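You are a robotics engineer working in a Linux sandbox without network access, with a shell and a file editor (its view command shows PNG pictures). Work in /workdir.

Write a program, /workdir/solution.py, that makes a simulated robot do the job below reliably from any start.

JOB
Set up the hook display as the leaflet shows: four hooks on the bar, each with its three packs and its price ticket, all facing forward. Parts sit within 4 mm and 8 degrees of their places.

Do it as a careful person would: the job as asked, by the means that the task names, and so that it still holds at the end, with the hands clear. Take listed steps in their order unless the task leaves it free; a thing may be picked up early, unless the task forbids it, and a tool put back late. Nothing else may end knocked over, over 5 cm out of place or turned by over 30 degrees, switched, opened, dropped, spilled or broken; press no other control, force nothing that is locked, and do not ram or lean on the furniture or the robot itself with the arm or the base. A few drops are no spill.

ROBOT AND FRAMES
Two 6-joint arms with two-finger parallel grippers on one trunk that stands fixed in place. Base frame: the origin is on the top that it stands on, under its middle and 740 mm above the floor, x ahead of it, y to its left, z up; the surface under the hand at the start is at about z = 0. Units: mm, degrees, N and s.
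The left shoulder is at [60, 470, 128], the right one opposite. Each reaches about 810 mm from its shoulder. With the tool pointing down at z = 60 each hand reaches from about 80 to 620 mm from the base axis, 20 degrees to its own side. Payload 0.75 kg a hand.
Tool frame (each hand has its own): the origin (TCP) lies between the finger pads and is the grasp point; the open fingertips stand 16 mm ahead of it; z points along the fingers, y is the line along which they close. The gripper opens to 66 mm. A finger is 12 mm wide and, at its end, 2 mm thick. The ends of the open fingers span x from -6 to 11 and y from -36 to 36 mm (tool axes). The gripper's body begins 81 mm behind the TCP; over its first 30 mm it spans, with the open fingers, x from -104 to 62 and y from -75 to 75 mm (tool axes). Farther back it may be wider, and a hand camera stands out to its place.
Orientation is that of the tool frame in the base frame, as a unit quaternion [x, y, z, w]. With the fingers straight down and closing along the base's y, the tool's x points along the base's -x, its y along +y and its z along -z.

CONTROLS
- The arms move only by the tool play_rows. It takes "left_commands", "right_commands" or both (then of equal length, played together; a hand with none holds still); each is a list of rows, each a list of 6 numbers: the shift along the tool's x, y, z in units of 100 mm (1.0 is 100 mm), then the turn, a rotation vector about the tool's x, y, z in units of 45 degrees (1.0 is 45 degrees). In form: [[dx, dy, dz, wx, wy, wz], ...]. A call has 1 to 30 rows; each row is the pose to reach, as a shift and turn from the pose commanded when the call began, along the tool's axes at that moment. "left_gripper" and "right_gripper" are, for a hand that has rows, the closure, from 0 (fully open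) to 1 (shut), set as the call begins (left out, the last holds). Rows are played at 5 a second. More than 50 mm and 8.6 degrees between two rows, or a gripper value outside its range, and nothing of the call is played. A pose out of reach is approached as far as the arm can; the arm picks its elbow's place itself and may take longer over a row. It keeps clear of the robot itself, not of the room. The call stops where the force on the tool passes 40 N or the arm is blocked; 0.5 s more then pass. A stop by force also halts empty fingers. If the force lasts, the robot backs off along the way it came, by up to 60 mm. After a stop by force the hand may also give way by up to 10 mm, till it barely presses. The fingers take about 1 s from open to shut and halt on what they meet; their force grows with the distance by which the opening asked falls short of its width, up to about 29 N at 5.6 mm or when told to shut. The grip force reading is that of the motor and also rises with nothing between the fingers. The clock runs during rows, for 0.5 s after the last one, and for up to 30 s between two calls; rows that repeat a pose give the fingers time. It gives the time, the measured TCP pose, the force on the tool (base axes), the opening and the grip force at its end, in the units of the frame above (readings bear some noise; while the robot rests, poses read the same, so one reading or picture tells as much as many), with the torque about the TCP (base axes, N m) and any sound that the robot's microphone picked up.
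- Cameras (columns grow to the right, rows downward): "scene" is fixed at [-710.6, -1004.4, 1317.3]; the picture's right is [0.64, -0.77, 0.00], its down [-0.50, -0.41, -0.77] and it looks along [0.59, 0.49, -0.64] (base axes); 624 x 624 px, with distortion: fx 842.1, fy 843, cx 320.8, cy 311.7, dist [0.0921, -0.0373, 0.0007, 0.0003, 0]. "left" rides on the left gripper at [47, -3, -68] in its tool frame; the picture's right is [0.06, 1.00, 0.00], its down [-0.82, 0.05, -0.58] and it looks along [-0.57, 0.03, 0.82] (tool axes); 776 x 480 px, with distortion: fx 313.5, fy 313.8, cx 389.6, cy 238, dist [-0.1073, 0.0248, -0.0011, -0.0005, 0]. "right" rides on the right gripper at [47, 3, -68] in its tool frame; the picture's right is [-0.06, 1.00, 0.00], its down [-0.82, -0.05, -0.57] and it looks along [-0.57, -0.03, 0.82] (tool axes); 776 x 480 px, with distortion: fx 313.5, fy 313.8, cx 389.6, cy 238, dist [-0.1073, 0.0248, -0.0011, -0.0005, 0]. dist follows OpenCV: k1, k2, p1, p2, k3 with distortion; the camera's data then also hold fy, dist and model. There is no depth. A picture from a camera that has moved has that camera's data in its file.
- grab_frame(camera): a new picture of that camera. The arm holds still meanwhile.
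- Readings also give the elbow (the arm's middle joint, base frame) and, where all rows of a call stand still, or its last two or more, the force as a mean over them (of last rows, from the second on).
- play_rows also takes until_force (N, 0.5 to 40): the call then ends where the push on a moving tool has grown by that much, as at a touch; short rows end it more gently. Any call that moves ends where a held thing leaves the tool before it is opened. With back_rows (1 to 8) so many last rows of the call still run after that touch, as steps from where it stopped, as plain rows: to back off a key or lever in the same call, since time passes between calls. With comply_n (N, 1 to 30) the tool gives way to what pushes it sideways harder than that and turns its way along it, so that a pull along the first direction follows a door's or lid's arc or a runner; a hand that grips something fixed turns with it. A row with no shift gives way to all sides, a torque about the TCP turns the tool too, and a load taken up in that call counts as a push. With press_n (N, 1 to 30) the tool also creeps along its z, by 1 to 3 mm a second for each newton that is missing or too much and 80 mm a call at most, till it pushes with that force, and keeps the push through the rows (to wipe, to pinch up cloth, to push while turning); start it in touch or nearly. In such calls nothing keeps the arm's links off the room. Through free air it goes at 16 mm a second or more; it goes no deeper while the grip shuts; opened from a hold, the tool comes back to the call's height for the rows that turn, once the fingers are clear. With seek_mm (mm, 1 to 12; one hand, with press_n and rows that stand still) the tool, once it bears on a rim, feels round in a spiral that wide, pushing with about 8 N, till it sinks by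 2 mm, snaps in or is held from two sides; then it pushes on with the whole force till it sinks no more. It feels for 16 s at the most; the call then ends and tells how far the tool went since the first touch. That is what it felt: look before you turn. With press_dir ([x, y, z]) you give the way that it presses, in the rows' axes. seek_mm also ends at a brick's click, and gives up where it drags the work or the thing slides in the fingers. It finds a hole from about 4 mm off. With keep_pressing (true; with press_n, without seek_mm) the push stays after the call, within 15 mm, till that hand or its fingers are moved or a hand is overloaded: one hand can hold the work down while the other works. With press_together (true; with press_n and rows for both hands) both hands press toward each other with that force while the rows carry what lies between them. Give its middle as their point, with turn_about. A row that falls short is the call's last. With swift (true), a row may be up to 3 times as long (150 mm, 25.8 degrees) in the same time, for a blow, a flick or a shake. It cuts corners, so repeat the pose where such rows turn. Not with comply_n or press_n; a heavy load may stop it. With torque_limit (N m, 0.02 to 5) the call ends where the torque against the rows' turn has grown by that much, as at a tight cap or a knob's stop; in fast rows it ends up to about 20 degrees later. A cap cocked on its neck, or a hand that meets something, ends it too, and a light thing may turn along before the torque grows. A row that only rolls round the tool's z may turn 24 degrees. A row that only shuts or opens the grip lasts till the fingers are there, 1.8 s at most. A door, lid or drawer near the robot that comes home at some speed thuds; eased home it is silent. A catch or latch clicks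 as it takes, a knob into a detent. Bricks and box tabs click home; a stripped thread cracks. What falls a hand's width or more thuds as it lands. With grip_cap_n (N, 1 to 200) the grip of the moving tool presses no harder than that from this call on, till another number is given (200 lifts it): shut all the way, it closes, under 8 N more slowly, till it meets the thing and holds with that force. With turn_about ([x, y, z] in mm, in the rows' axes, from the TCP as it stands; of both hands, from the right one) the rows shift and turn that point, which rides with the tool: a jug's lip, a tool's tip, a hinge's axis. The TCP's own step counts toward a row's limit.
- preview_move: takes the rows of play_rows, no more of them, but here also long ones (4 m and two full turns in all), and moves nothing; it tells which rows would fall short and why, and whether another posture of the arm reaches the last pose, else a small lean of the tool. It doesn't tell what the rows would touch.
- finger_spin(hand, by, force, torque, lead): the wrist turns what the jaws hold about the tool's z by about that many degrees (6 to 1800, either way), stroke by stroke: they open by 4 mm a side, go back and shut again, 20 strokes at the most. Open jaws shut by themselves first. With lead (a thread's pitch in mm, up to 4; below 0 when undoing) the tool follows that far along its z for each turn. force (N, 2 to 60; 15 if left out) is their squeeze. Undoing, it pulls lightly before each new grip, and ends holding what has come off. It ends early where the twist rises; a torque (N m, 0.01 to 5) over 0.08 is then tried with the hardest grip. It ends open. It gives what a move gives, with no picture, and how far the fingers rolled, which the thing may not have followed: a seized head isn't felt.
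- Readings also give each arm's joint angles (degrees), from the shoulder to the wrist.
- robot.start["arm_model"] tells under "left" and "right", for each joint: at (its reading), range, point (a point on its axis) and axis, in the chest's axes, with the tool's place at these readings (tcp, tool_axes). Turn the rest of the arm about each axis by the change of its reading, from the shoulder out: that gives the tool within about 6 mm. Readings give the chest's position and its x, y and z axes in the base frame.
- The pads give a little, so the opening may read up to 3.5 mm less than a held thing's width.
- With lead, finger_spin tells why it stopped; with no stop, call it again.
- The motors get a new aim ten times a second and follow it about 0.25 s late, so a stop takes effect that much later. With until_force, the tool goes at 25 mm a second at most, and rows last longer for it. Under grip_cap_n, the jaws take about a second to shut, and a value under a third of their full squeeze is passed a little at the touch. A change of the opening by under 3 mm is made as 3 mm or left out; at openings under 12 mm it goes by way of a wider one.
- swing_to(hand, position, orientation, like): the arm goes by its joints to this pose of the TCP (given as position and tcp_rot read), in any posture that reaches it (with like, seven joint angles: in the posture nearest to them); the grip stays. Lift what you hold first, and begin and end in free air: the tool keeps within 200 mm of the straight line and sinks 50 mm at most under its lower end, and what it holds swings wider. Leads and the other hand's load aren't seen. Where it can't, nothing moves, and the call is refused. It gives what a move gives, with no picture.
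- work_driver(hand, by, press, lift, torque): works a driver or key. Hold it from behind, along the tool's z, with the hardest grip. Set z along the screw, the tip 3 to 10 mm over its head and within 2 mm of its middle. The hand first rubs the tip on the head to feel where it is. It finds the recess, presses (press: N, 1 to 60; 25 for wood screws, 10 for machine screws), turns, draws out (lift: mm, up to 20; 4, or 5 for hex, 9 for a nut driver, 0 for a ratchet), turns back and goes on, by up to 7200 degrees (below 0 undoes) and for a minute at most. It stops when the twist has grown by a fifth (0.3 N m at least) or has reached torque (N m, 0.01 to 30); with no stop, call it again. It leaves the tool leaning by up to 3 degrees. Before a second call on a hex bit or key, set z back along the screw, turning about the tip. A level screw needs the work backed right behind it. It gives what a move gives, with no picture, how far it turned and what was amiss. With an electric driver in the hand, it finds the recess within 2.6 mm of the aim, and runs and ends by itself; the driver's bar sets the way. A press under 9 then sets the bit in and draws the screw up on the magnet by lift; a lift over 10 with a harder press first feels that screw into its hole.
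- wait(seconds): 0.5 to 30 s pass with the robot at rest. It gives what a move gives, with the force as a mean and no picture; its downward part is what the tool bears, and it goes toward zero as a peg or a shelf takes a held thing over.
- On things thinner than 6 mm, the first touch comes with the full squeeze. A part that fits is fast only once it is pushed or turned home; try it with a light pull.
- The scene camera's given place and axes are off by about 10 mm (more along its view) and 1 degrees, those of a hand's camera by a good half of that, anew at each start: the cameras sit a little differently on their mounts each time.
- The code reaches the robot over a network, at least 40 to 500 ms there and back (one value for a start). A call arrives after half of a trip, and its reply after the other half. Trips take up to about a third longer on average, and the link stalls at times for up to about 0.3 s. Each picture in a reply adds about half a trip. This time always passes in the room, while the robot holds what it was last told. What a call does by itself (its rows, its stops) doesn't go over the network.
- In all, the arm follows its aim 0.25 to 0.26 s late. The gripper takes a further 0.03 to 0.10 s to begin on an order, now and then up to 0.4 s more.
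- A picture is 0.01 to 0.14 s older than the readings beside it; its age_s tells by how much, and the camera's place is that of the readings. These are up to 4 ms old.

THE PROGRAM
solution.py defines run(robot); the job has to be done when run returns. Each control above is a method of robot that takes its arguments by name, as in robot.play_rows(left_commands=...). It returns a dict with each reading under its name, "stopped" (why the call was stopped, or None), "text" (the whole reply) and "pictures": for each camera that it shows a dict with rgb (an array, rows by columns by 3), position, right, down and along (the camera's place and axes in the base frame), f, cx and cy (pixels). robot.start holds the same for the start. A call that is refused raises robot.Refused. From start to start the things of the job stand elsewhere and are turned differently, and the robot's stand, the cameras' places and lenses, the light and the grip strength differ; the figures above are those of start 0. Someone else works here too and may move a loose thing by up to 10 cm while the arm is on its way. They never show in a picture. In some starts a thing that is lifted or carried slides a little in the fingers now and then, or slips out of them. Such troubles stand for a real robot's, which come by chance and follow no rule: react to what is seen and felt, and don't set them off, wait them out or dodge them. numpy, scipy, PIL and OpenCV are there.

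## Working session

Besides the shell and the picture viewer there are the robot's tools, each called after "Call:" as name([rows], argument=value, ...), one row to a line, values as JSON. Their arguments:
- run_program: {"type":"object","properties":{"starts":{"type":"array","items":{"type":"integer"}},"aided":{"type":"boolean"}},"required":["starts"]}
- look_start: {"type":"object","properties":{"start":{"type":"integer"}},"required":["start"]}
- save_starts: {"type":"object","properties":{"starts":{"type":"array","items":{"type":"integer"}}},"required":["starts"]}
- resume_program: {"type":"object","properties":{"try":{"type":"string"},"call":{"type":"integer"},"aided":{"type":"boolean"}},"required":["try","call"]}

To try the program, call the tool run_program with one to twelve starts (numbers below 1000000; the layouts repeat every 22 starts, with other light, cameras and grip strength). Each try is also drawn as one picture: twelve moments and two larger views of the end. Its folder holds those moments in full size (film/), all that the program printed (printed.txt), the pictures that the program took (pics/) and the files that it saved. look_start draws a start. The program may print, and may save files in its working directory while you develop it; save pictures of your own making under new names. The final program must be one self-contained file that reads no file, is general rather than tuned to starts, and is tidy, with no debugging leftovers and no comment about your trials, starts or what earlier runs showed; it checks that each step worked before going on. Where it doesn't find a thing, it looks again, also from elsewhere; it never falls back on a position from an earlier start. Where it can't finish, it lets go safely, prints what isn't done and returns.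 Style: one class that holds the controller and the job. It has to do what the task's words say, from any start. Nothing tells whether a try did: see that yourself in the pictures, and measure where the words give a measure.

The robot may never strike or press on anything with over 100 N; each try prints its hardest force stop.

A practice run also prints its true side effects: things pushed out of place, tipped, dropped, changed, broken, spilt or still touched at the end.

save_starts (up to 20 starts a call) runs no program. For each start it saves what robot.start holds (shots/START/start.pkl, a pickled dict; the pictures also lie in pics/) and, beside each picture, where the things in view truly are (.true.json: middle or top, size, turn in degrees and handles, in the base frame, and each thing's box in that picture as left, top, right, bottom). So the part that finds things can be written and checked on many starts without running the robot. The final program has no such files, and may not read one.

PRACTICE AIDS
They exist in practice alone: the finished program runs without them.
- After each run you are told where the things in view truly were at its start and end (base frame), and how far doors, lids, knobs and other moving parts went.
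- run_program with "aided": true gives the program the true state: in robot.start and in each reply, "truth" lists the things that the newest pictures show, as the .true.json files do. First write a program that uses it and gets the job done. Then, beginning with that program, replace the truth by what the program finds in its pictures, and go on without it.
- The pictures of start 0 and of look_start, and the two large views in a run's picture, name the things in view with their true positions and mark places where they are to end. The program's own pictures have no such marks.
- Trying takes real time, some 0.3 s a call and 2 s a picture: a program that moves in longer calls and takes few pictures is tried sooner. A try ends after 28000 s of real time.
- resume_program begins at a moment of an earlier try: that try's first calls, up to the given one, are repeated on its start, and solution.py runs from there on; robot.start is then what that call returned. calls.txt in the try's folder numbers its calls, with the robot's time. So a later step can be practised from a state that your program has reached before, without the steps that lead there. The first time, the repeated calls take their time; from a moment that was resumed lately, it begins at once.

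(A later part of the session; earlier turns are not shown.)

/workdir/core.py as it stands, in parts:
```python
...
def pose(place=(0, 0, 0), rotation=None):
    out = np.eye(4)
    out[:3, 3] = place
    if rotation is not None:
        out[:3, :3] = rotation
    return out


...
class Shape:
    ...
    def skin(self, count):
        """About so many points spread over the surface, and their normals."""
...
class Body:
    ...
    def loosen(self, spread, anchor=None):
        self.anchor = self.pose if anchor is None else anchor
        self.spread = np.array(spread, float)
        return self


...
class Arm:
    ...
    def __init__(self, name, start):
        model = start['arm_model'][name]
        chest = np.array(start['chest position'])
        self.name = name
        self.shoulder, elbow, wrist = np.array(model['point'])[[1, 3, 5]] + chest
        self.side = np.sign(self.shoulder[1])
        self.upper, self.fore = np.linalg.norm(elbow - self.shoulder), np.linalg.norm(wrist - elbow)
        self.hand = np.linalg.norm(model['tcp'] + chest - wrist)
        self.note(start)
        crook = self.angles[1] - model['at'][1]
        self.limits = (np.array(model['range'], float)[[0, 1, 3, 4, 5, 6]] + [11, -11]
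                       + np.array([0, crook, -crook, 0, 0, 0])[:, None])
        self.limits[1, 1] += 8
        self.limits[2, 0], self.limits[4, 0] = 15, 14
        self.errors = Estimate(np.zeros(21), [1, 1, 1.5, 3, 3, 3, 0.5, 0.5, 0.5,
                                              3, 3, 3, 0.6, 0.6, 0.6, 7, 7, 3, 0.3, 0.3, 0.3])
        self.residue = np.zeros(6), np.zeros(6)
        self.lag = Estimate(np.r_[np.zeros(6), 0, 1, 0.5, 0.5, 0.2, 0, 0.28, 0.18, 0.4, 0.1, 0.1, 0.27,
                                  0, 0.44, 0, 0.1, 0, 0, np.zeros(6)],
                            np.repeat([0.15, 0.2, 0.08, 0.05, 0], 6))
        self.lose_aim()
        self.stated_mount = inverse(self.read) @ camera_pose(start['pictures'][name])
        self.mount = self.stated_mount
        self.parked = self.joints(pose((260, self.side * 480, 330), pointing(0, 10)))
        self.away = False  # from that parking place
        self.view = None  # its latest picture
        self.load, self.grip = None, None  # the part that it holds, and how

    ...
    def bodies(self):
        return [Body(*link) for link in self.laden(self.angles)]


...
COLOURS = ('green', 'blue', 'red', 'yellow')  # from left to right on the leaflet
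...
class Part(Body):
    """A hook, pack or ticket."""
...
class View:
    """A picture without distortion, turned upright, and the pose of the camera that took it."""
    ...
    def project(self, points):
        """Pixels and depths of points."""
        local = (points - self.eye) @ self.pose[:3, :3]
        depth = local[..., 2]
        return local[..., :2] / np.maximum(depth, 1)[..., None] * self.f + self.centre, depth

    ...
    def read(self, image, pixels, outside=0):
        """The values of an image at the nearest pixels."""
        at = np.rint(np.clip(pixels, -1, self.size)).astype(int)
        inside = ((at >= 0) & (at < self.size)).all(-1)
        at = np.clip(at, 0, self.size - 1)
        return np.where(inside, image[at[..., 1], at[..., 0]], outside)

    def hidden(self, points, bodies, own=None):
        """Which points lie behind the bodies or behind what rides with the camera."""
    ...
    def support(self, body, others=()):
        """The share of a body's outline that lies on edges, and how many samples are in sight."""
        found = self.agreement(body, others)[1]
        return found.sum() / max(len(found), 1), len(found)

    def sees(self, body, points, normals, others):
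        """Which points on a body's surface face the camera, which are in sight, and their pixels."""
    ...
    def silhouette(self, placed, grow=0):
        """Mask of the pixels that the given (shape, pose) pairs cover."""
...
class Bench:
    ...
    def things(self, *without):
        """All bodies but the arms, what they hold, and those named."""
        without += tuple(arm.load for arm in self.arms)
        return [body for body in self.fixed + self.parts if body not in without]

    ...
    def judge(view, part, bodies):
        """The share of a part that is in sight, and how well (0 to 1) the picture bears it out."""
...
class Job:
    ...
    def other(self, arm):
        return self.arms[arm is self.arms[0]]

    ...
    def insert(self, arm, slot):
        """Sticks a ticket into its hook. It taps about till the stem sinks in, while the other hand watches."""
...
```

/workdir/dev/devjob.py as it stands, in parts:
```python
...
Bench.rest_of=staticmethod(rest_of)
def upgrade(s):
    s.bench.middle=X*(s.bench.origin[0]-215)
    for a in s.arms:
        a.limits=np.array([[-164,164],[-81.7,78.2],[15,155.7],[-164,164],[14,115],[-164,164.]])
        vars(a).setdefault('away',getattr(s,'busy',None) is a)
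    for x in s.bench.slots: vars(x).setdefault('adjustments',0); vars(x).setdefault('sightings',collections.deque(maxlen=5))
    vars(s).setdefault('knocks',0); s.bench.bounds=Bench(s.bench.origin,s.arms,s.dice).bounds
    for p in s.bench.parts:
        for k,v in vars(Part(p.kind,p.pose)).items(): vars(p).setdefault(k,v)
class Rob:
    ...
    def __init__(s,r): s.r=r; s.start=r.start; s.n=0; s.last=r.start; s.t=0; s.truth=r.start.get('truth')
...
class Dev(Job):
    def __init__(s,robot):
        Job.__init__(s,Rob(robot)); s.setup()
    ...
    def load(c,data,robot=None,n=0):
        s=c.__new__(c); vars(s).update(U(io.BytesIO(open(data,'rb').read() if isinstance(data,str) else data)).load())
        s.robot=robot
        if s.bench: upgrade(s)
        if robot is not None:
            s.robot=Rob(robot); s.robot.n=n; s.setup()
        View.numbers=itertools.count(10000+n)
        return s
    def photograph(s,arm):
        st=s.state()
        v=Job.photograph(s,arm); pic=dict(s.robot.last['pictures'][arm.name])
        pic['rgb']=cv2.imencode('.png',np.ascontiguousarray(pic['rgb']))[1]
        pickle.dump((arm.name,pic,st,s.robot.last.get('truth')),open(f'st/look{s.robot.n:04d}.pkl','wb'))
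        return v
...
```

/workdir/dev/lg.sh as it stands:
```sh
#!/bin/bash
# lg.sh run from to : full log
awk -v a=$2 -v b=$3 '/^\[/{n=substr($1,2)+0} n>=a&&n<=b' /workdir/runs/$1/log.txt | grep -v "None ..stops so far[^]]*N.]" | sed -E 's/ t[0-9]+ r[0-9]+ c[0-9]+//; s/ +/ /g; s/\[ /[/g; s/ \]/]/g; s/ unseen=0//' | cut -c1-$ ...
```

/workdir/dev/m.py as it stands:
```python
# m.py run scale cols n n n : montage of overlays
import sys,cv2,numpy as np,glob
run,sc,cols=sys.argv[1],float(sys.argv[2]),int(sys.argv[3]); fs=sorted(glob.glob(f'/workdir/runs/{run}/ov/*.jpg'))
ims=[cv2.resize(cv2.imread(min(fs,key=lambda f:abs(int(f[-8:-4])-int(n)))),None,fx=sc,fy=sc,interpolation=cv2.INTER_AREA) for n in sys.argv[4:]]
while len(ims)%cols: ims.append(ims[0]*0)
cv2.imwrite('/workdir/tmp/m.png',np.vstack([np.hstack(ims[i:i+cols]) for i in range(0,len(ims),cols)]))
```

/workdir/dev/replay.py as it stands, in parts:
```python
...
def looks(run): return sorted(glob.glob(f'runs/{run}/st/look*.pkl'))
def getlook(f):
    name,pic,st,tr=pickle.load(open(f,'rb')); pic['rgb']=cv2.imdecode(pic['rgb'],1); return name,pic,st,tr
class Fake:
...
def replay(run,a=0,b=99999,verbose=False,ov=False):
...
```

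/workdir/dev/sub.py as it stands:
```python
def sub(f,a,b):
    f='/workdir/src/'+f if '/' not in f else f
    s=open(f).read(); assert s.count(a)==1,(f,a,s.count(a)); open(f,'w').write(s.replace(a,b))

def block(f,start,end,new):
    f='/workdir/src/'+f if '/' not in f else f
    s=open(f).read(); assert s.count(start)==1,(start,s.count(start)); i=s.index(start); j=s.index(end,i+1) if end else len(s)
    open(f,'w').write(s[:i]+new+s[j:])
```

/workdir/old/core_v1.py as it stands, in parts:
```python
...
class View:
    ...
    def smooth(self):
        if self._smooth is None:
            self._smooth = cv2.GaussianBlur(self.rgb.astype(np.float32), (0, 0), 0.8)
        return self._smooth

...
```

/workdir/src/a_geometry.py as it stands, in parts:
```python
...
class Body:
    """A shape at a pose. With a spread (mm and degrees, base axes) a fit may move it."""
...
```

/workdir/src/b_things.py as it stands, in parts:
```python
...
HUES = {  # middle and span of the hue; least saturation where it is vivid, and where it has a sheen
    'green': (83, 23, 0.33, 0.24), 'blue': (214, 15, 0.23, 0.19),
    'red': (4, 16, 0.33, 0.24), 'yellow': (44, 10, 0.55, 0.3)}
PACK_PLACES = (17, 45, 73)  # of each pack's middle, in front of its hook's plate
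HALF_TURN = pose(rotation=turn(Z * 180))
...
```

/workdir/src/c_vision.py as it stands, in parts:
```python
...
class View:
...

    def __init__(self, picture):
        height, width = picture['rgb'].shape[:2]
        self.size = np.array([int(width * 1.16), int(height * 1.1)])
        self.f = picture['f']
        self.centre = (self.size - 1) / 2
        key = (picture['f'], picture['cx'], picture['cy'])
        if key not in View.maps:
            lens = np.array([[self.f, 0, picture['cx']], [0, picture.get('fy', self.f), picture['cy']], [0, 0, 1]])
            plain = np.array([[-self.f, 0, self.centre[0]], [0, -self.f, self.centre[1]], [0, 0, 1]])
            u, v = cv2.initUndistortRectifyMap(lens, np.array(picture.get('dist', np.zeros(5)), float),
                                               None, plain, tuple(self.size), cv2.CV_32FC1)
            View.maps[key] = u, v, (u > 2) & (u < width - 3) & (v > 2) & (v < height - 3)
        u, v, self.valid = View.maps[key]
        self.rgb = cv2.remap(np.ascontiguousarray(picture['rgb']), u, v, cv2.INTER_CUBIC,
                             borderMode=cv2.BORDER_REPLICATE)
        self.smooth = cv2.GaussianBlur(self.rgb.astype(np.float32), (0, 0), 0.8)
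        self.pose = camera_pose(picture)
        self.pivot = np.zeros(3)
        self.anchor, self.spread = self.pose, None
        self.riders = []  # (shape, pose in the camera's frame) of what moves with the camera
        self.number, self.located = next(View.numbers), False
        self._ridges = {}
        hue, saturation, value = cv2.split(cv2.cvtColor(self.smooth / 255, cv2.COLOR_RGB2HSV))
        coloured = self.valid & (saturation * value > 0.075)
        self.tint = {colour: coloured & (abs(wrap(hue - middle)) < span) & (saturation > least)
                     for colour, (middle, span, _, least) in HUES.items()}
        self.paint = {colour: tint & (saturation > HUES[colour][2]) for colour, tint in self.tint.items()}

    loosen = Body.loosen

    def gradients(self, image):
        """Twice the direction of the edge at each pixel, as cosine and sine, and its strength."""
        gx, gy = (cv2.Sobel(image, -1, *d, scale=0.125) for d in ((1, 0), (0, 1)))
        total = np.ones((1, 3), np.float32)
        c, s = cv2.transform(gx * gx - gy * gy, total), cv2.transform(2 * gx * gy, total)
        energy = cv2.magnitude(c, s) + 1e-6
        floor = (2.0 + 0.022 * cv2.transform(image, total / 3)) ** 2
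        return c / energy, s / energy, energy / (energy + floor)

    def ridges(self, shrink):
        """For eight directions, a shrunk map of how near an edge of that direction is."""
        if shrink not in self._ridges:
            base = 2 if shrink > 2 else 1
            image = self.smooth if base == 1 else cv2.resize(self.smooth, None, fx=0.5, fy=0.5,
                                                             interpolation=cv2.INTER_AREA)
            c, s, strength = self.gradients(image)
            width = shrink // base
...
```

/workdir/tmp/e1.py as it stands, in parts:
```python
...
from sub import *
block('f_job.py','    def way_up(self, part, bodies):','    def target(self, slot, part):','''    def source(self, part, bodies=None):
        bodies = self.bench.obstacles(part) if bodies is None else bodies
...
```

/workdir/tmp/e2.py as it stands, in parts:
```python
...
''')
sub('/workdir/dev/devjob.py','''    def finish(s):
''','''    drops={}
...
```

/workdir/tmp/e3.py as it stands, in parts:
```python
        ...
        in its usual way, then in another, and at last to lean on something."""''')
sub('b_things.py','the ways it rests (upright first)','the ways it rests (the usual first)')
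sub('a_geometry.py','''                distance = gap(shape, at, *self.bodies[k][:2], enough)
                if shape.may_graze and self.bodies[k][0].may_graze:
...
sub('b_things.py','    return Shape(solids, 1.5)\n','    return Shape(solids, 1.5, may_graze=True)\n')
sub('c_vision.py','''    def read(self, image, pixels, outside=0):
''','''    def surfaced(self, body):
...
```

View /workdir/tmp/m.png

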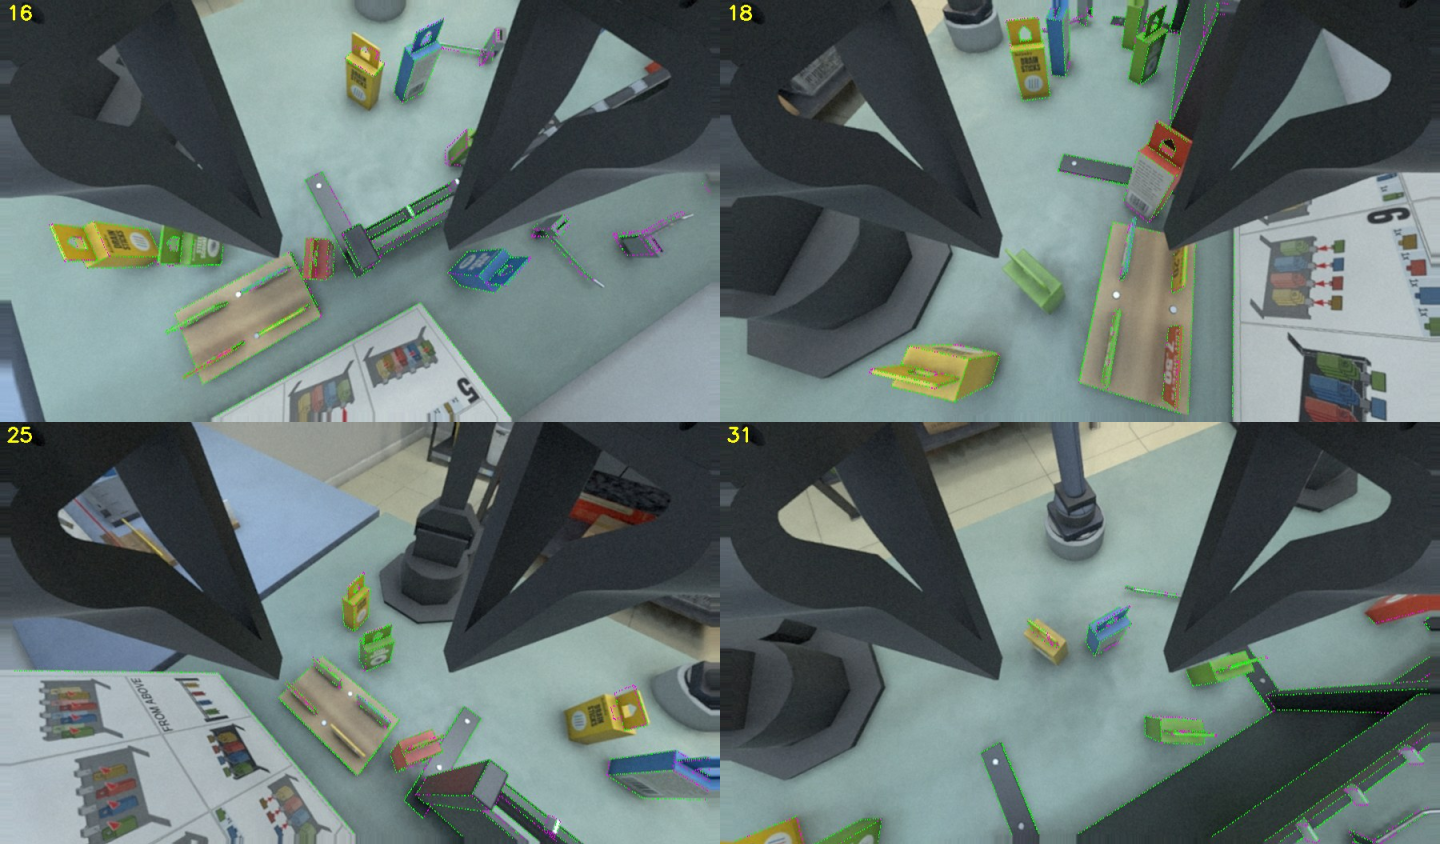

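```bash
cd /workdir && cat > tmp/c1.py <<'E'
import sys; sys.path.insert(0,'dev')
from replay import *
def hsv(run,n,pts,r=3):
    name,pic,st,tr=getlook(f'runs/{run}/st/look{n:04d}.pkl'); v=View(pic)
    H=cv2.cvtColor(v.smooth/255,cv2.COLOR_RGB2HSV)
    for x,y in pts:
        x=int(x/0.8); y=int(y/0.8)
        print(n,(x,y),np.median(H[y-r:y+r+1,x-r:x+r+1].reshape(-1,3),0).round(2).tolist(),np.median(v.smooth[y-r:y+r+1,x-r:x+r+1].reshape(-1,3),0))
np.set_printoptions(precision=2)
hsv('032_start50',18,[(1035-720,272),(1022-720,285),(950-720,360),(900-720,150),(1140-720,340)])
hsv('032_start50',31,[(1040-720,643-422),(1170-720,728-422),(1100-720,700-422)])
hsv('032_start50',25,[(375,660-422),(356,610-422),(590,720-422),(330,720-422)])
E
python tmp/c1.py; cat dev/col.py | head -40
```

```text
18 (393, 340) [106.20999908447266, 0.3700000047683716, 0.5699999928474426] [104.19 146.39  92.15]
18 (377, 356) [104.5199966430664, 0.4099999964237213, 0.5899999737739563] [104.51 151.5   89.7 ]
18 (287, 450) [48.459999084472656, 0.5899999737739563, 0.6899999976158142] [176.21 157.04  72.39]
18 (225, 187) [163.24000549316406, 0.17000000178813934, 0.5600000023841858] [121.58 143.15 136.87]
18 (525, 425) [39.90999984741211, 0.25999999046325684, 0.5] [126.64 115.97  94.07]
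31 (400, 276) [49.5099983215332, 0.5199999809265137, 0.6100000143051147] [156.75 142.33  74.97]
31 (562, 382) [99.08999633789062, 0.5, 0.5600000023841858] [ 96.4  143.03  71.41]
31 (475, 347) [178.72999572753906, 0.20000000298023224, 0.550000011920929] [111.2  139.27 138.41]
25 (468, 297) [139.16000366210938, 0.12999999523162842, 0.4699999988079071] [102.02 120.98 108.24]
25 (445, 235) [49.45000076293945, 0.7400000095367432, 0.5] [127.75 110.48  33.55]
25 (737, 372) [57.220001220703125, 0.6600000262260437, 0.3400000035762787] [85.57 81.9  29.77]
25 (412, 372) [38.5, 0.27000001072883606, 0.47999998927116394] [123.56 111.73  90.6 ]
from cal import *
np.set_printoptions(suppress=True,linewidth=200,precision=2)
H=np.zeros((256,360));H2=np.zeros((256,360))
for s in range(24):
    st=pickle.load(open(f'shots/{s}/start.pkl','rb'))
    for h in('left','right'):
        v=View(st['pictures'][h],True)
        uv=np.stack(np.meshgrid(np.arange(v.size[0]),np.arange(v.size[1])),-1)
        p=v.on_level(uv,0);m=(p[...,0]>0)&(p[...,0]<680)&(abs(p[...,1])<520)&v.valid&(v.smooth.max(2)>50)
        tb=np.median(v.smooth[m],0)
        if s%3==0: print(s,h,tb,tb/tb[1])
        for HH,im in((H,v.smooth),(H2,v.smooth*(tb[1]/tb*np.array([.88,1,.92])).astype(np.float32))):
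            hsv=cv2.cvtColor(im/255,cv2.COLOR_RGB2HSV)[m]
            np.add.at(HH,((hsv[:,1]*255).astype(int),hsv[:,0].astype(int)%360),1)
im=np.hstack([np.log1p(x)/np.log1p(3000)*255 for x in(H,H2)]).clip(0,255).astype(np.uint8)
im=cv2.applyColorMap(cv2.resize(im,None,fx=2,fy=2),cv2.COLORMAP_JET)
for x in range(0,720,30): cv2.putText(im,str(x%360),(2*x,505),0,.4,(255,255,255))
for y in range(10): cv2.putText(im,str(y/10),(560,int(y*51)+4),0,.4,(255,255,255))
cv2.imwrite('tmp/a.png',im)
```

```bash
cd /workdir && for d in runs/*; do n=$(ls $d/st/look*.pkl 2>/dev/null | wc -l); [ $n -gt 10 ] && echo -n "$(basename $d):$n "; done; df -h /workdir | tail -1; nproc
```

```text
010_start4:12 011_start0:33 011_start14:33 011_start16:23 011_start18:30 011_start19:17 011_start4:18 012_start0:80 012_start2:76 013_start23:13 013_start24:17 013_start25:23 013_start27:14 013_start28:13 013_start29:15 013_start30:16 013_start31:19 014_start32:16 014_start33:21 014_start34:19 014_start35:15 014_start37:18 014_start39:18 014_start42:12 014_start43:20 015_start0:116 015_start5:141 017_start10:22 018_start0:202 018_start28:238 018_start30:313 018_start5:260 019_start0:19 024_start10:225 024_start11:495 024_start3:1671 024_start7:1237 026_start1:298 026_start11:290 026_start15:206 026_start16:207 026_start19:53 026_start3:35 026_start4:239 026_start7:217 031_start11:48 032_start44:264 032_start46:276 032_start49:204 032_start50:301 032_start52:266 032_start53:53 032_start54:254 032_start56:257 032_start57:204 032_start58:114 032_start61:213 032_start62:212 /dev/vda        252G   13G   69G  15% /
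2
```

```bash
cd /workdir && cat > dev/colstat.py <<'E'
from replay import *
def collect(run,most=40):
    fs=looks(run); out=[]
    idx=list(range(min(len(fs)-1,24)))+list(np.linspace(24,len(fs)-2,most-24).astype(int) if len(fs)>60 else [])
    for i in idx:
        try:
            name,pic,st,tr=getlook(fs[i]); s=Dev.load(pickle.load(open(fs[i+1],'rb'))[2])
        except Exception as e:
            continue
        if s.bench is None: continue
        arm=s.arms[name=='right']; old=arm.view; v=View(pic); v.pose=old.pose; v.riders=old.riders
        B=s.bench; bodies=B.things()+arm.bodies()[-2:]+s.other(arm).bodies()
        pts=B.cells*[1,1,0]; px,d=v.project(pts); ok=(d>30)&(v.read(v.valid,px)>0); ok[ok]=~v.hidden(pts[ok],bodies)
        ip=np.rint(px[ok]).astype(int); table=v.smooth[ip[:,1],ip[:,0]]
        fing=v.silhouette([(sh,v.pose@at) for sh,at in v.riders[:2]],-6)&v.valid
        rec=dict(run=run,n=int(fs[i][-8:-4]),cam=name,table=table,faces=[],finger=np.median(v.smooth[fing],0))
        for p in B.parts:
            if p.kind.colour and p.trusted and p in bodies and np.linalg.norm(p.middle-v.eye)<520:
                q=Part(p.kind,p.pose)
                if B.judge(v,q,[b for b in bodies if b is not p])[0]<.5: continue
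                others=[b for b in bodies if b is not p]
                fit([v],[q.loosen([3,3,1,1,1,3])],others,(5,3,2))
                if v.support(q,others)[0]<.6: continue
                _,seen,px=v.sees(q,p.kind.skin,p.kind.normals,others); ip=np.rint(px[seen]).astype(int)
                rec['faces'].append((str(p.kind),p.front,p.kind.skin[seen],p.kind.normals[seen],p.kind.printed[seen],v.smooth[ip[:,1],ip[:,0]],px[seen]))
        out.append(rec)
    pickle.dump(out,open(f'tmp/col_{run}.pkl','wb')); print(run,len(out),end='; ')
for r in sys.argv[1:]: collect(r)
E
cat dev/par.sh; time dev/par.sh dev/colstat.py $(ls runs | grep -E "^(032|026|024|018)_") 2>&1 | tail -30
```

```text
#!/bin/bash
# par.sh script args... : runs script once per arg, two at a time
s=$1; shift; printf '%s\n' "$@" | xargs -P2 -I{} sh -c "python $s {} > /workdir/tmp/par_\$(echo {} | tr ' /' '__').txt 2>&1"; for a in "$@"; do cat "/workdir/tmp/par_$(echo $a | tr ' /' '__').txt"; done
018_start0 38; 018_start28 38; 018_start30 38; 018_start5 38; 024_start10 38; 024_start11 38; 024_start3 38; 024_start7 38; 026_start1 38; 026_start11 38; 026_start15 37; 026_start16 38; 026_start19 22; 026_start3 22; 026_start4 38; 026_start7 38; 032_start44 38; 032_start46 36; 032_start49 38; 032_start50 38; 032_start52 38; 032_start53 22; 032_start54 38; 032_start56 38; 032_start57 38; 032_start58 36; 032_start61 38; 032_start62 38; 
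real	1m12.854s
user	2m13.296s
sys	0m6.363s
```

```bash
cd /workdir && cat > tmp/c2.py <<'E'
import pickle,glob,numpy as np,cv2
np.set_printoptions(suppress=True,linewidth=200,precision=2)
def hsv(x): return cv2.cvtColor(np.float32(x).reshape(-1,1,3)/255,cv2.COLOR_RGB2HSV).reshape(-1,3)
for f in sorted(glob.glob('tmp/col_*.pkl')):
    R=pickle.load(open(f,'rb'))
    for cam in('left','right'):
        r=[x for x in R if x['cam']==cam and len(x['table'])>30]
        if not r: continue
        T=np.array([np.median(x['table']/x['table'][:,1:2],0) for x in r]); t=np.median(T,0)
        fg=np.median([x['finger']/x['finger'][1] for x in r],0)
        s=f'{f[8:-4]:12s}{cam[0]} table {t[[0,2]]} sd {T.std(0)[[0,2]]} fing {fg[[0,2]]} '
        for c in('green','blue','red','yellow'):
            px=[q[5][~q[4]] for x in r for q in x['faces'] if q[0]==c+' pack']
            if px:
                h=hsv(np.vstack(px)); hh=(h[:,0]+60)%360-60; s+=f'| {np.median(hh):4.0f} {np.median(h[:,1]):.2f} '
            else: s+='|           '
        print(s)
E
python tmp/c2.py
```

```text
018_start0  l table [0.95 0.87] sd [0.01 0.01] fing [1.04 0.89] |   82 0.64 |  210 0.60 |    9 0.76 |   41 0.83 
018_start0  r table [0.93 0.89] sd [0.01 0.01] fing [1.   0.95] |   85 0.63 |  210 0.62 |    9 0.70 |   43 0.74 
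018_start28 l table [0.86 0.93] sd [0.   0.01] fing [0.91 0.99] |   92 0.62 |  210 0.64 |    8 0.72 |   45 0.76 
018_start28 r table [0.88 0.92] sd [0.   0.01] fing [0.94 0.98] |   91 0.60 |  211 0.65 |    8 0.76 |   46 0.72 
018_start30 l table [0.9  0.92] sd [0.01 0.01] fing [0.97 0.96] |   88 0.61 |  209 0.56 |    8 0.69 |   44 0.73 
018_start30 r table [0.86 0.96] sd [0.01 0.01] fing [0.92 1.05] |   92 0.61 |  213 0.66 |    8 0.63 |   47 0.73 
018_start5  l table [0.87 0.98] sd [0. 0.] fing [0.94 1.04] |   89 0.68 |  212 0.67 |    7 0.69 |   45 0.74 
018_start5  r table [0.91 0.95] sd [0.   0.01] fing [0.98 1.03] |   88 0.61 |  213 0.62 |    7 0.74 |   44 0.70 
024_start10 l table [0.91 0.9 ] sd [0.01 0.01] fing [1.01 0.93] |   85 0.67 |  210 0.61 |    8 0.80 |   42 0.81 
024_start10 r table [1.   0.87] sd [0.01 0.01] fing [1.12 0.92] |   78 0.69 |  211 0.57 |    8 0.82 |   39 0.84 
024_start11 l table [0.84 1.  ] sd [0.01 0.  ] fing [0.92 1.04] |   94 0.54 |  213 0.66 |    7 0.72 |   47 0.67 
024_start11 r table [0.83 1.01] sd [0.01 0.  ] fing [0.9  1.07] |   94 0.60 |  213 0.69 |    6 0.61 |   47 0.72 
024_start3  l table [0.83 0.98] sd [0.01 0.01] fing [0.88 1.05] |   94 0.59 |  212 0.69 |    7 0.67 |   48 0.69 
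024_start3  r table [0.89 0.96] sd [0.01 0.01] fing [0.96 1.07] |   90 0.57 |  211 0.68 |    7 0.74 |   44 0.73 
024_start7  l table [0.85 1.  ] sd [0.01 0.01] fing [0.93 1.05] |   93 0.58 |  213 0.67 |    6 0.67 |   45 0.68 
024_start7  r table [0.87 0.99] sd [0.01 0.01] fing [0.94 1.08] |   91 0.56 |  213 0.68 |    6 0.77 |   46 0.71 
026_start1  l table [0.91 0.92] sd [0. 0.] fing [0.99 0.96] |   86 0.64 |  211 0.61 |    8 0.76 |   44 0.73 
026_start1  r table [0.91 0.93] sd [0.01 0.01] fing [0.99 1.02] |   87 0.56 |  212 0.62 |    8 0.71 |   43 0.71 
026_start11 l table [0.83 1.  ] sd [0.01 0.  ] fing [0.9  1.04] |   92 0.62 |  212 0.67 |    7 0.70 |   48 0.74 
026_start11 r table [0.84 1.01] sd [0. 0.] fing [0.9  1.08] |   96 0.55 |  213 0.58 |    6 0.59 |   47 0.73 
026_start15 l table [0.9  0.97] sd [0.   0.01] fing [0.97 1.05] |   88 0.63 |  212 0.60 |    6 0.74 |   43 0.74 
026_start15 r table [0.9  0.96] sd [0.01 0.01] fing [0.97 1.06] |   89 0.62 |  213 0.69 |    7 0.74 |   43 0.74 
026_start16 l table [0.88 0.96] sd [0.01 0.01] fing [0.93 1.01] |   91 0.60 |  213 0.66 |    7 0.72 |   44 0.82 
026_start16 r table [0.91 0.93] sd [0.01 0.01] fing [0.99 1.  ] |   88 0.57 |  212 0.68 |    7 0.73 |   44 0.69 
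026_start19 l table [0.91 0.94] sd [0.   0.01] fing [0.97 1.03] |   88 0.62 |  212 0.66 |    7 0.68 |   45 0.63 
026_start19 r table [0.9  0.97] sd [0.   0.01] fing [0.96 1.1 ] |   91 0.56 |  213 0.63 |    8 0.54 |   46 0.74 
026_start3  l table [0.84 0.98] sd [0.01 0.01] fing [0.87 1.08] |   95 0.49 |  212 0.69 |    7 0.64 |   48 0.70 
026_start3  r table [0.9  0.95] sd [0.01 0.01] fing [0.97 1.03] |   90 0.58 |  213 0.55 |    7 0.73 |   45 0.74 
026_start4  l table [0.88 0.92] sd [0.01 0.01] fing [0.93 0.95] |   89 0.59 |  210 0.64 |    8 0.71 |   44 0.76 
026_start4  r table [0.88 0.94] sd [0.01 0.01] fing [0.93 1.01] |   91 0.62 |  213 0.66 |    8 0.74 |   45 0.74 
026_start7  l table [0.85 1.  ] sd [0.01 0.  ] fing [0.93 1.06] |   95 0.49 |  213 0.70 |    6 0.68 |   43 0.67 
026_start7  r table [0.87 0.99] sd [0.01 0.01] fing [0.94 1.07] |   90 0.65 |  214 0.67 |    6 0.74 |   45 0.69 
032_start44 l table [0.95 0.89] sd [0. 0.] fing [1.06 0.91] |   82 0.66 |  211 0.51 |    8 0.72 |   41 0.80 
032_start44 r table [0.86 0.95] sd [0.01 0.01] fing [0.93 0.98] |   93 0.59 |  213 0.57 |    8 0.68 |   48 0.72 
032_start46 l table [0.92 0.94] sd [0.01 0.01] fing [0.99 1.  ] |   87 0.61 |  212 0.63 |    8 0.64 |   43 0.68 
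032_start46 r table [0.92 0.96] sd [0.01 0.01] fing [0.97 1.04] |   87 0.57 |  213 0.65 |    7 0.70 |   44 0.69 
032_start49 l table [0.89 0.93] sd [0.01 0.01] fing [0.97 0.98] |   88 0.60 |  212 0.63 |    8 0.70 |   44 0.76 
032_start49 r table [0.86 0.93] sd [0.01 0.01] fing [0.93 1.01] |   94 0.54 |  212 0.64 |    9 0.61 |   46 0.70 
032_start50 l table [0.87 0.93] sd [0.01 0.01] fing [0.97 1.  ] |   91 0.57 |  212 0.62 |    8 0.70 |   43 0.83 
032_start50 r table [0.81 0.98] sd [0.01 0.01] fing [0.85 1.08] |   98 0.57 |  212 0.68 |    6 0.65 |   50 0.69 
032_start52 l table [0.89 0.95] sd [0.01 0.01] fing [0.97 1.01] |   89 0.59 |  211 0.62 |    7 0.73 |   44 0.77 
032_start52 r table [0.92 0.94] sd [0.01 0.01] fing [0.99 1.03] |   88 0.56 |  212 0.63 |    8 0.71 |   42 0.75 
032_start53 l table [0.85 0.95] sd [0.01 0.01] fing [0.93 0.99] |   90 0.65 |  210 0.71 |    8 0.68 |   46 0.72 
032_start53 r table [0.88 0.93] sd [0.01 0.01] fing [0.95 1.01] |   90 0.59 |  210 0.68 |    7 0.71 |   44 0.78 
032_start54 l table [0.91 0.92] sd [0.01 0.  ] fing [0.99 0.96] |   85 0.69 |  212 0.63 |    8 0.70 |   42 0.77 
032_start54 r table [0.91 0.93] sd [0.01 0.02] fing [0.97 0.98] |   89 0.51 |  213 0.70 |    8 0.75 |   43 0.76 
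032_start56 l table [0.8  0.97] sd [0.01 0.01] fing [0.82 1.03] |   99 0.58 |  210 0.66 |    7 0.61 |   51 0.69 
032_start56 r table [0.92 0.9 ] sd [0.   0.01] fing [1.   0.97] |   86 0.61 |  211 0.57 |    8 0.71 |   44 0.78 
032_start57 l table [0.92 0.95] sd [0.01 0.02] fing [1.02 1.  ] |   85 0.62 |  213 0.64 |    7 0.68 |   41 0.61 
032_start57 r table [0.91 0.94] sd [0.01 0.01] fing [1.   1.02] |   87 0.66 |  213 0.58 |    7 0.64 |   42 0.69 
032_start58 l table [0.92 0.94] sd [0.   0.01] fing [1.01 1.  ] |   87 0.61 |  213 0.61 |    7 0.65 |           
032_start58 r table [0.89 0.97] sd [0.01 0.01] fing [0.98 1.07] |   90 0.58 |  214 0.62 |    7 0.70 |   44 0.74 
032_start61 l table [0.9  0.97] sd [0.   0.01] fing [0.95 1.05] |   89 0.62 |  214 0.63 |    6 0.70 |   44 0.67 
032_start61 r table [0.87 0.99] sd [0.01 0.01] fing [0.94 1.09] |   95 0.53 |  214 0.73 |    6 0.69 |   45 0.67 
032_start62 l table [0.89 0.94] sd [0.01 0.01] fing [0.99 0.99] |   87 0.66 |  211 0.65 |    7 0.77 |   43 0.75 
032_start62 r table [0.88 0.97] sd [0.01 0.01] fing [0.96 1.05] |   91 0.64 |  214 0.69 |    6 0.67 |   43 0.72 
```

```bash
cd /workdir && cat > tmp/c3.py <<'E'
import pickle,glob,numpy as np,cv2,sys,json
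sys.path.insert(0,'.')
from core import *
np.set_printoptions(suppress=True,linewidth=200,precision=3)
def hsv(x): return cv2.cvtColor(np.float32(x).reshape(-1,1,3)/255,cv2.COLOR_RGB2HSV).reshape(-1,3)
REF=np.array([.89,1,.95]); D=collections.defaultdict(list); errs=[]
for f in sorted(glob.glob('tmp/col_*.pkl')):
    R=pickle.load(open(f,'rb'))
    for cam in('left','right'):
        r=[x for x in R if x['cam']==cam]
        t=np.median([np.median(x['table']/x['table'][:,1:2],0) for x in r if len(x['table'])>30],0); g=REF/t
        p=glob.glob(f'runs/{f[8:-4]}/pics/000_{cam}.png')
        if p:
            im=cv2.blur(cv2.imread(p[0])[...,::-1].astype(np.float32),(5,5)).reshape(-1,3)
            im=im[im[:,1]>np.percentile(im[:,1],60)]
            errs.append(np.median(im/im[:,1:2],0)-t)
        for x in r:
            D['table'].append(x['table']*g)
            for q in x['faces']:
                D[q[0]].append(q[5][~q[4]]*g)
                if q[1]>1.5:
                    D[q[0]+' F'].append(q[5][q[4]&(q[3][:,0]<0)]*g); D[q[0]+' B'].append(q[5][q[4]&(q[3][:,0]>0)]*g)
errs=np.array(errs); print(len(errs), errs.mean(0),errs.std(0),abs(errs).max(0)) if len(errs) else print('no pics')
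ims=[]
for keys in (['table'],[c+' pack' for c in COLOURS],[c+' pack F' for c in COLOURS],[c+' pack B' for c in COLOURS],[c+' ticket F' for c in COLOURS],[c+' ticket B' for c in COLOURS]):
    h=hsv(np.vstack([a for k in keys for a in D[k]])); H=np.zeros((201,300)); hh=((h[:,0]+30)%360).astype(int); m=hh<300
    np.add.at(H,((h[m,1]*200).astype(int),hh[m]),1)
    im=cv2.applyColorMap(cv2.resize((np.log1p(H)/np.log1p(H.max())*255).astype(np.uint8),None,fx=2,fy=1.6),cv2.COLORMAP_JET)
    for x in range(0,300,30): cv2.putText(im,str(x-30),(2*x,315),0,.4,(255,255,255)); im[:,2*x]//=2
    for y in range(10): cv2.putText(im,str(y/10),(570,int(y*32)+4),0,.4,(255,255,255)); im[y*32]//=2
    cv2.putText(im,keys[0][6:] or 'table',(300,280),0,.7,(255,255,255)); ims.append(im)
cv2.imwrite('tmp/a.png',np.vstack([np.hstack(ims[i:i+2]) for i in (0,2,4)]))
E
python tmp/c3.py; ls runs/032_start50/pics | head -5
```

```text
56 [0.034 0.    0.027] [0.033 0.    0.016] [0.089 0.    0.072]
000_left.json
000_left.png
000_right.json
000_right.png
000_scene.json
```

View /workdir/tmp/a.png

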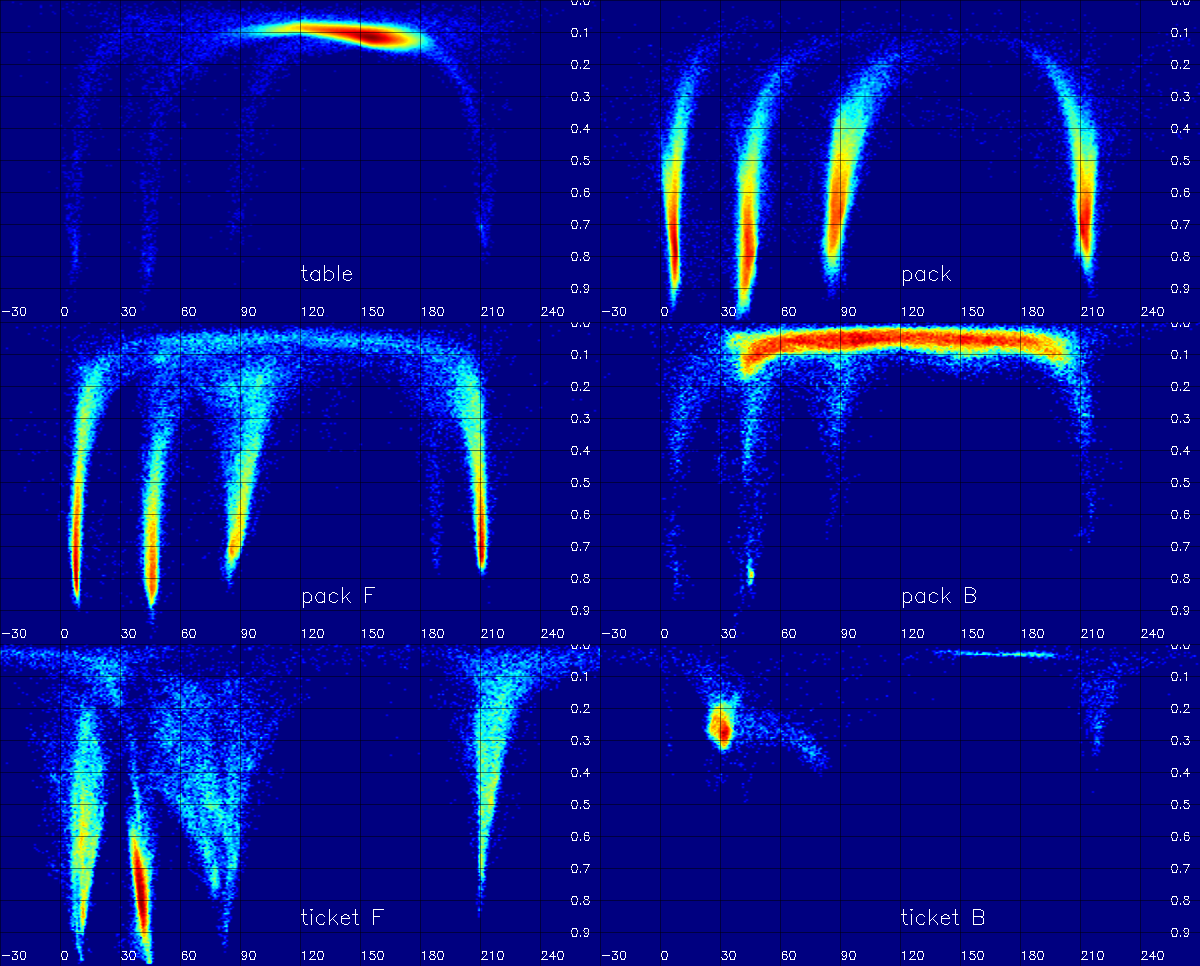

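```bash
cd /workdir && cp -r src src_v5 && cat > tmp/e.py <<'E'
import sys; sys.path.insert(0,'dev')
from sub import *
sub('c_vision.py','''    def __init__(self, picture):
        height, width''','''    def __init__(self, picture, gains=1):
        height, width''')
sub('c_vision.py',"cv2.GaussianBlur(self.rgb.astype(np.float32), (0, 0), 0.8)","cv2.GaussianBlur(self.rgb * np.float32(gains), (0, 0), 0.8)")
sub('c_vision.py','''    loosen = Body.loosen
''','''    loosen = Body.loosen

    def white_balance(self):
        """The gains for red, green and blue that would give the table in this picture its true colour."""
        pixels = self.project(np.mgrid[50:600:10, -500:500:10, :1].reshape(3, -1).T)[0]
        columns, rows = pixels[self.read(self.valid, pixels) > 0].astype(int).T
        colours = self.smooth[rows, columns] + 0.01
        gains = TABLE_COLOUR * colours[:, 1:2] / colours
        plausible = (abs(gains - 1) < 0.2).all(1) & (colours[:, 1] > 65)
        return np.median(gains[plausible], axis=0) if plausible.sum() > 100 else np.ones(3)
''')
sub('b_things.py',"""    'green': (83, 23, 0.33, 0.24), 'blue': (214, 15, 0.23, 0.19),
    'red': (4, 16, 0.33, 0.24), 'yellow': (44, 10, 0.55, 0.3)}
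""","""    'green': (85, 24, 0.33, 0.24), 'blue': (213, 16, 0.23, 0.19),
    'red': (5, 16, 0.33, 0.24), 'yellow': (45, 11, 0.5, 0.3)}
TABLE_COLOUR = np.array([0.89, 1, 0.95])  # red, green and blue
""")
sub('a_geometry.py',"""        self.mount = self.stated_mount
""","""        self.mount = self.stated_mount
        self.gains = View(start['pictures'][name]).white_balance()
""")
sub('f_job.py',"['pictures'][arm.name])","['pictures'][arm.name], arm.gains)")
sub('dev/devjob.py',"""        vars(a).setdefault('away',""","""        vars(a).setdefault('gains',GAINS.get(a.name,1))
        vars(a).setdefault('away',""")
sub('dev/devjob.py',"def upgrade(s):","""GAINS={}
def gains_of(run):
    import json
    for n in('left','right'):
        p=json.load(open(f'/workdir/runs/{run}/pics/000_{n}.json')); p['rgb']=cv2.imread(f'/workdir/runs/{run}/pics/000_{n}.png')[...,::-1]
        GAINS[n]=View(p).white_balance()
    return GAINS
def upgrade(s):""")
E
python tmp/e.py; dev/build.sh; cat runs/032_start50/pics/000_left.json; cat > tmp/c4.py <<'E'
import sys; sys.path.insert(0,'dev')
from replay import *
np.set_printoptions(precision=3); errs=[]
for f in sorted(glob.glob('tmp/col_*.pkl')):
    R=pickle.load(open(f,'rb')); G_=gains_of(f[8:-4])
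    for cam in('left','right'):
        t=np.median([np.median(x['table']/x['table'][:,1:2],0) for x in R if x['cam']==cam and len(x['table'])>30],0)
        errs.append(G_[cam]*t-TABLE_COLOUR)
errs=np.array(errs); print(errs.mean(0),errs.std(0),abs(errs).max(0))
E
python tmp/c4.py
```

```text
{"position": [351.5, 464.1, 370.9], "right": [-0.0605, 0.9981, 0.0027], "down": [0.8287, 0.0487, 0.5576], "along": [0.5564, 0.0359, -0.8302], "f": 313.5, "cx": 389.6, "cy": 238.0, "fy": 313.8, "dist": [-0.1073, 0.0248, -0.0011, -0.0005, 0], "model": "radial", "age_s": 0.031}Traceback (most recent call last):
  File "/workdir/tmp/e.py", line 25, in <module>
    sub('a_geometry.py',"""        self.mount = self.stated_mount
    ~~~^^^^^^^^^^^^^^^^^^^^^^^^^^^^^^^^^^^^^^^^^^^^^^^^^^^^^^^^^^
    ""","""        self.mount = self.stated_mount
    ^^^^^^^^^^^^^^^^^^^^^^^^^^^^^^^^^^^^^^^^^^^^^
            self.gains = View(start['pictures'][name]).white_balance()
            ^^^^^^^^^^^^^^^^^^^^^^^^^^^^^^^^^^^^^^^^^^^^^^^^^^^^^^^^^^
    """)
    ^^^^
  File "/workdir/dev/sub.py", line 3, in sub
    s=open(f).read(); assert s.count(a)==1,(f,a,s.count(a)); open(f,'w').write(s.replace(a,b))
                             ^^^^^^^^^^^^^
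AssertionError: ('/workdir/src/a_geometry.py', '        self.mount = self.stated_mount\n', 0)
Traceback (most recent call last):
  File "/workdir/tmp/c4.py", line 5, in <module>
    R=pickle.load(open(f,'rb')); G_=gains_of(f[8:-4])
                                    ^^^^^^^^
NameError: name 'gains_of' is not defined
```

```bash
cd /workdir && python - <<'E'
s=open('tmp/e.py').read()
s=s[:s.index("sub('c_vision.py'")]+s[s.index("sub('a_geometry.py'"):].replace('a_geometry','b_arm')
exec(s)
E
dev/build.sh; python tmp/c4.py
```

```text
[ 0.002  0.    -0.009] [0.006 0.    0.005] [0.014 0.    0.023]
```

```bash
cd /workdir && python - <<'E'
import sys; sys.path.insert(0,'dev')
from sub import *
sub('dev/devjob.py',"        s=c.__new__(c);","        if isinstance(data,str): gains_of(data.split('/')[-3])\n        s=c.__new__(c);")
sub('dev/replay.py',"    name,pic,st,tr=pickle.load(open(f,'rb'));","    if f.split('/')[-3]!=GAINS.get('run'): gains_of(f.split('/')[-3]); GAINS['run']=f.split('/')[-3]\n    name,pic,st,tr=pickle.load(open(f,'rb'));")
E
dev/lg.sh 032_start44 405 470; python dev/m.py 032_start44 0.55 3 424 428 432 438 441 444
```

```text
[406] settle((0.5, 1.8, 1.5)) [-1.5 -0.3 -2.1 0.1 0.1 0.1] -> [0.3 -0.2 0.3 -0.1 -0.5 0.1] in 1
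[406] carry to [391.5 38.1 168.2] miss [0.3 -0.2 0.3] F=[1.9 -2.8 0.3]
[409] look left 0.4s loc=1 [-0.2 0.6 -0.3 -0.1 0.1 0.] unseen=28
[409] PUT blue pack [391.6 38.5 136.] err [0.1 1.3 -2.3 -0.4 0. 0.] seen True | true rim block pack [381.0, 30.0, 137.0] yaw -90.0 tilt 0
[409] MOVE right yellow pack [331.7 -508.2 56.9] -> yellow pack 2 cost 1.0 approach [0.3 0. -1.] closing [-0. -1. -0.] plan 0.4s
[413] look right 0.2s loc=1 [-0.2 -0. -0.4 0. -0.1 0.1] unseen=28
[415] look right 0.1s loc=0 unseen=28
[416] settle(1.6) [-0.3 0.3 0.1 0. 0.1 -0.1] -> [-0.3 0.3 0.1 0. 0.1 -0.1] in 0
[419] look right 0.2s loc=0 unseen=28 inhand=[0.8 0.1 -0.3 -0.3 0.1 0.2] w=46.5
[419] took yellow pack w 46.5
[420 t775] REPLY stopped in row 6 (right hand): the held thing left the tool; the commanded pose is now the measured one ['stopped in row 6 (right hand): the held thing l
[422] SETBACK a yellow pack slipped out of the right hand
[422] Setback: a yellow pack slipped out of the right hand.
[424] look right 0.5s loc=1 [0.2 0. -0.1 -0. -0. 0.1] unseen=52
 + yellow pack [345.6 -507. 57.1] rest=0 yaw=-111
[426] look right 0.3s loc=1 [-0.1 -0.7 0.2 0. 0. -0.] unseen=28
[428] look right 0.3s loc=1 [0.9 -0.8 0.3 -0. 0.2 0.2] unseen=28
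[430] look right 0.3s loc=1 [0. 0.3 -0.1 -0. 0. -0.1] unseen=28
[432] look right 0.3s loc=1 [0.2 0.2 -0.1 0. 0.1 -0.] unseen=28
[432] MOVE right yellow pack [346.3 -507.3 56.7] -> yellow pack 2 cost 0.4 approach [0.3 0. -1.] closing [-0. -1. -0.] plan 0.5s
[434] look right 0.3s loc=1 [0.2 -0.2 0.3 -0.1 -0. 0.1] unseen=28
[437] look right 0.3s loc=1 [0.4 0.3 -0.2 -0.2 -0. 0.1] unseen=28
[438] settle(1.6) [0.7 -0.2 0.2 0.1 -0.1 -0.2] -> [0.7 -0.2 0.2 0.1 -0.1 -0.2] in 0
[441] look right 0.4s loc=1 [0.1 0. 0. -0. 0. -0.1] unseen=28 inhand=[-0. -0.1 -0.3 0.5 -0.2 0.6] w=46.5
[441] took yellow pack w 46.5
[444] look right 0.3s loc=1 [-0.2 0.5 0.7 -0.2 -0. 0.1] unseen=28 inhand=[-0.1 0.1 0. -0.1 -0. -0.2] w=46.5
[445] settle((4, 1.5, 1.5)) [2.1 -0.5 1.1 0.4 -0.3 -0.2] -> [-0.8 0.6 -0.2 0.5 0.6 0.4] in 1
[446] carry to [347.3 -142.1 174.5] miss [1.5 -1.7 -0.4] F=[-2.3 -3. -2.3]
[447] carry to [391.5 -142.2 172.3] miss [2.2 -1.1 0.1] F=[-3.5 -3.4 -2.2]
[448] look right 0.6s loc=1 [-0. 0.2 0.2 -0. -0.2 -0.1] unseen=28 inhand=[-0.2 0.1 -0.1 -0.3 -0.4 -0.1] w=46.5
[451] settle((0.5, 1.8, 1.5)) [1.3 -0.5 -0.3 0.2 0.1 -0.1] -> [0.1 -0.2 -0.6 0.1 0.6 0.6] in 2
[451] carry to [391.5 -142.2 168.3] miss [0.1 -0.2 -0.6] F=[0.8 -0.4 0.2]
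[454] look right 0.5s loc=1 [0.1 -0.3 -0.4 0.1 0. -0.] unseen=28
[454] PUT yellow pack [391.8 -142.7 142.] err [0.3 0.1 -1.2 0. -0.2 -0.1] seen True | true display hook [384.0, -150.0, 196.0] yaw -90.0 tilt 2
[454] MOVE left red pack [161.1 329.4 66.2] -> red pack 2 cost 3.1 approach [0.7 0. -0.7] closing [0. 1. 0.] plan 0.6s
[458] look left 0.2s loc=1 [-0.1 -0. 0.1 -0.1 0.1 0.] unseen=28
[460] look left 0.3s loc=1 [-1.1 0.6 0.1 0.3 -0. -0.] unseen=28
[461] settle(1.6) [-0.2 -0. 0.1 -0. -0.3 -0.] -> [-0.2 -0. 0.1 -0. -0.3 -0.] in 0
[464] look left 0.4s loc=1 [0.3 0.2 0.7 -0.1 0.2 0.] unseen=28 inhand=[-1.1 0.1 0.5 -0. -0.2 -0.1] w=42.7
[464] took red pack w 42.7
[467] look left 0.4s loc=1 [-0.1 -0.4 0.7 -0. 0.2 0.1] unseen=28 inhand=[2.9 -0. 2.2 -0.1 -0.8 -0.] w=42.7
[468] settle((4, 1.5, 1.5)) [1.7 0.3 2.1 0.2 0.6 -0.3] -> [0.3 -0.9 0.2 -0.1 1.2 -0.5] in 1
[469] carry to [347.5 -52.8 174.2] miss [-0.1 0.2 -1.] F=[-1.5 7.3 -2.4]
[470] carry to [391.5 -52.8 172.] miss [-0. -0. 0.1] F=[-3.5 8.7 -3.]
```

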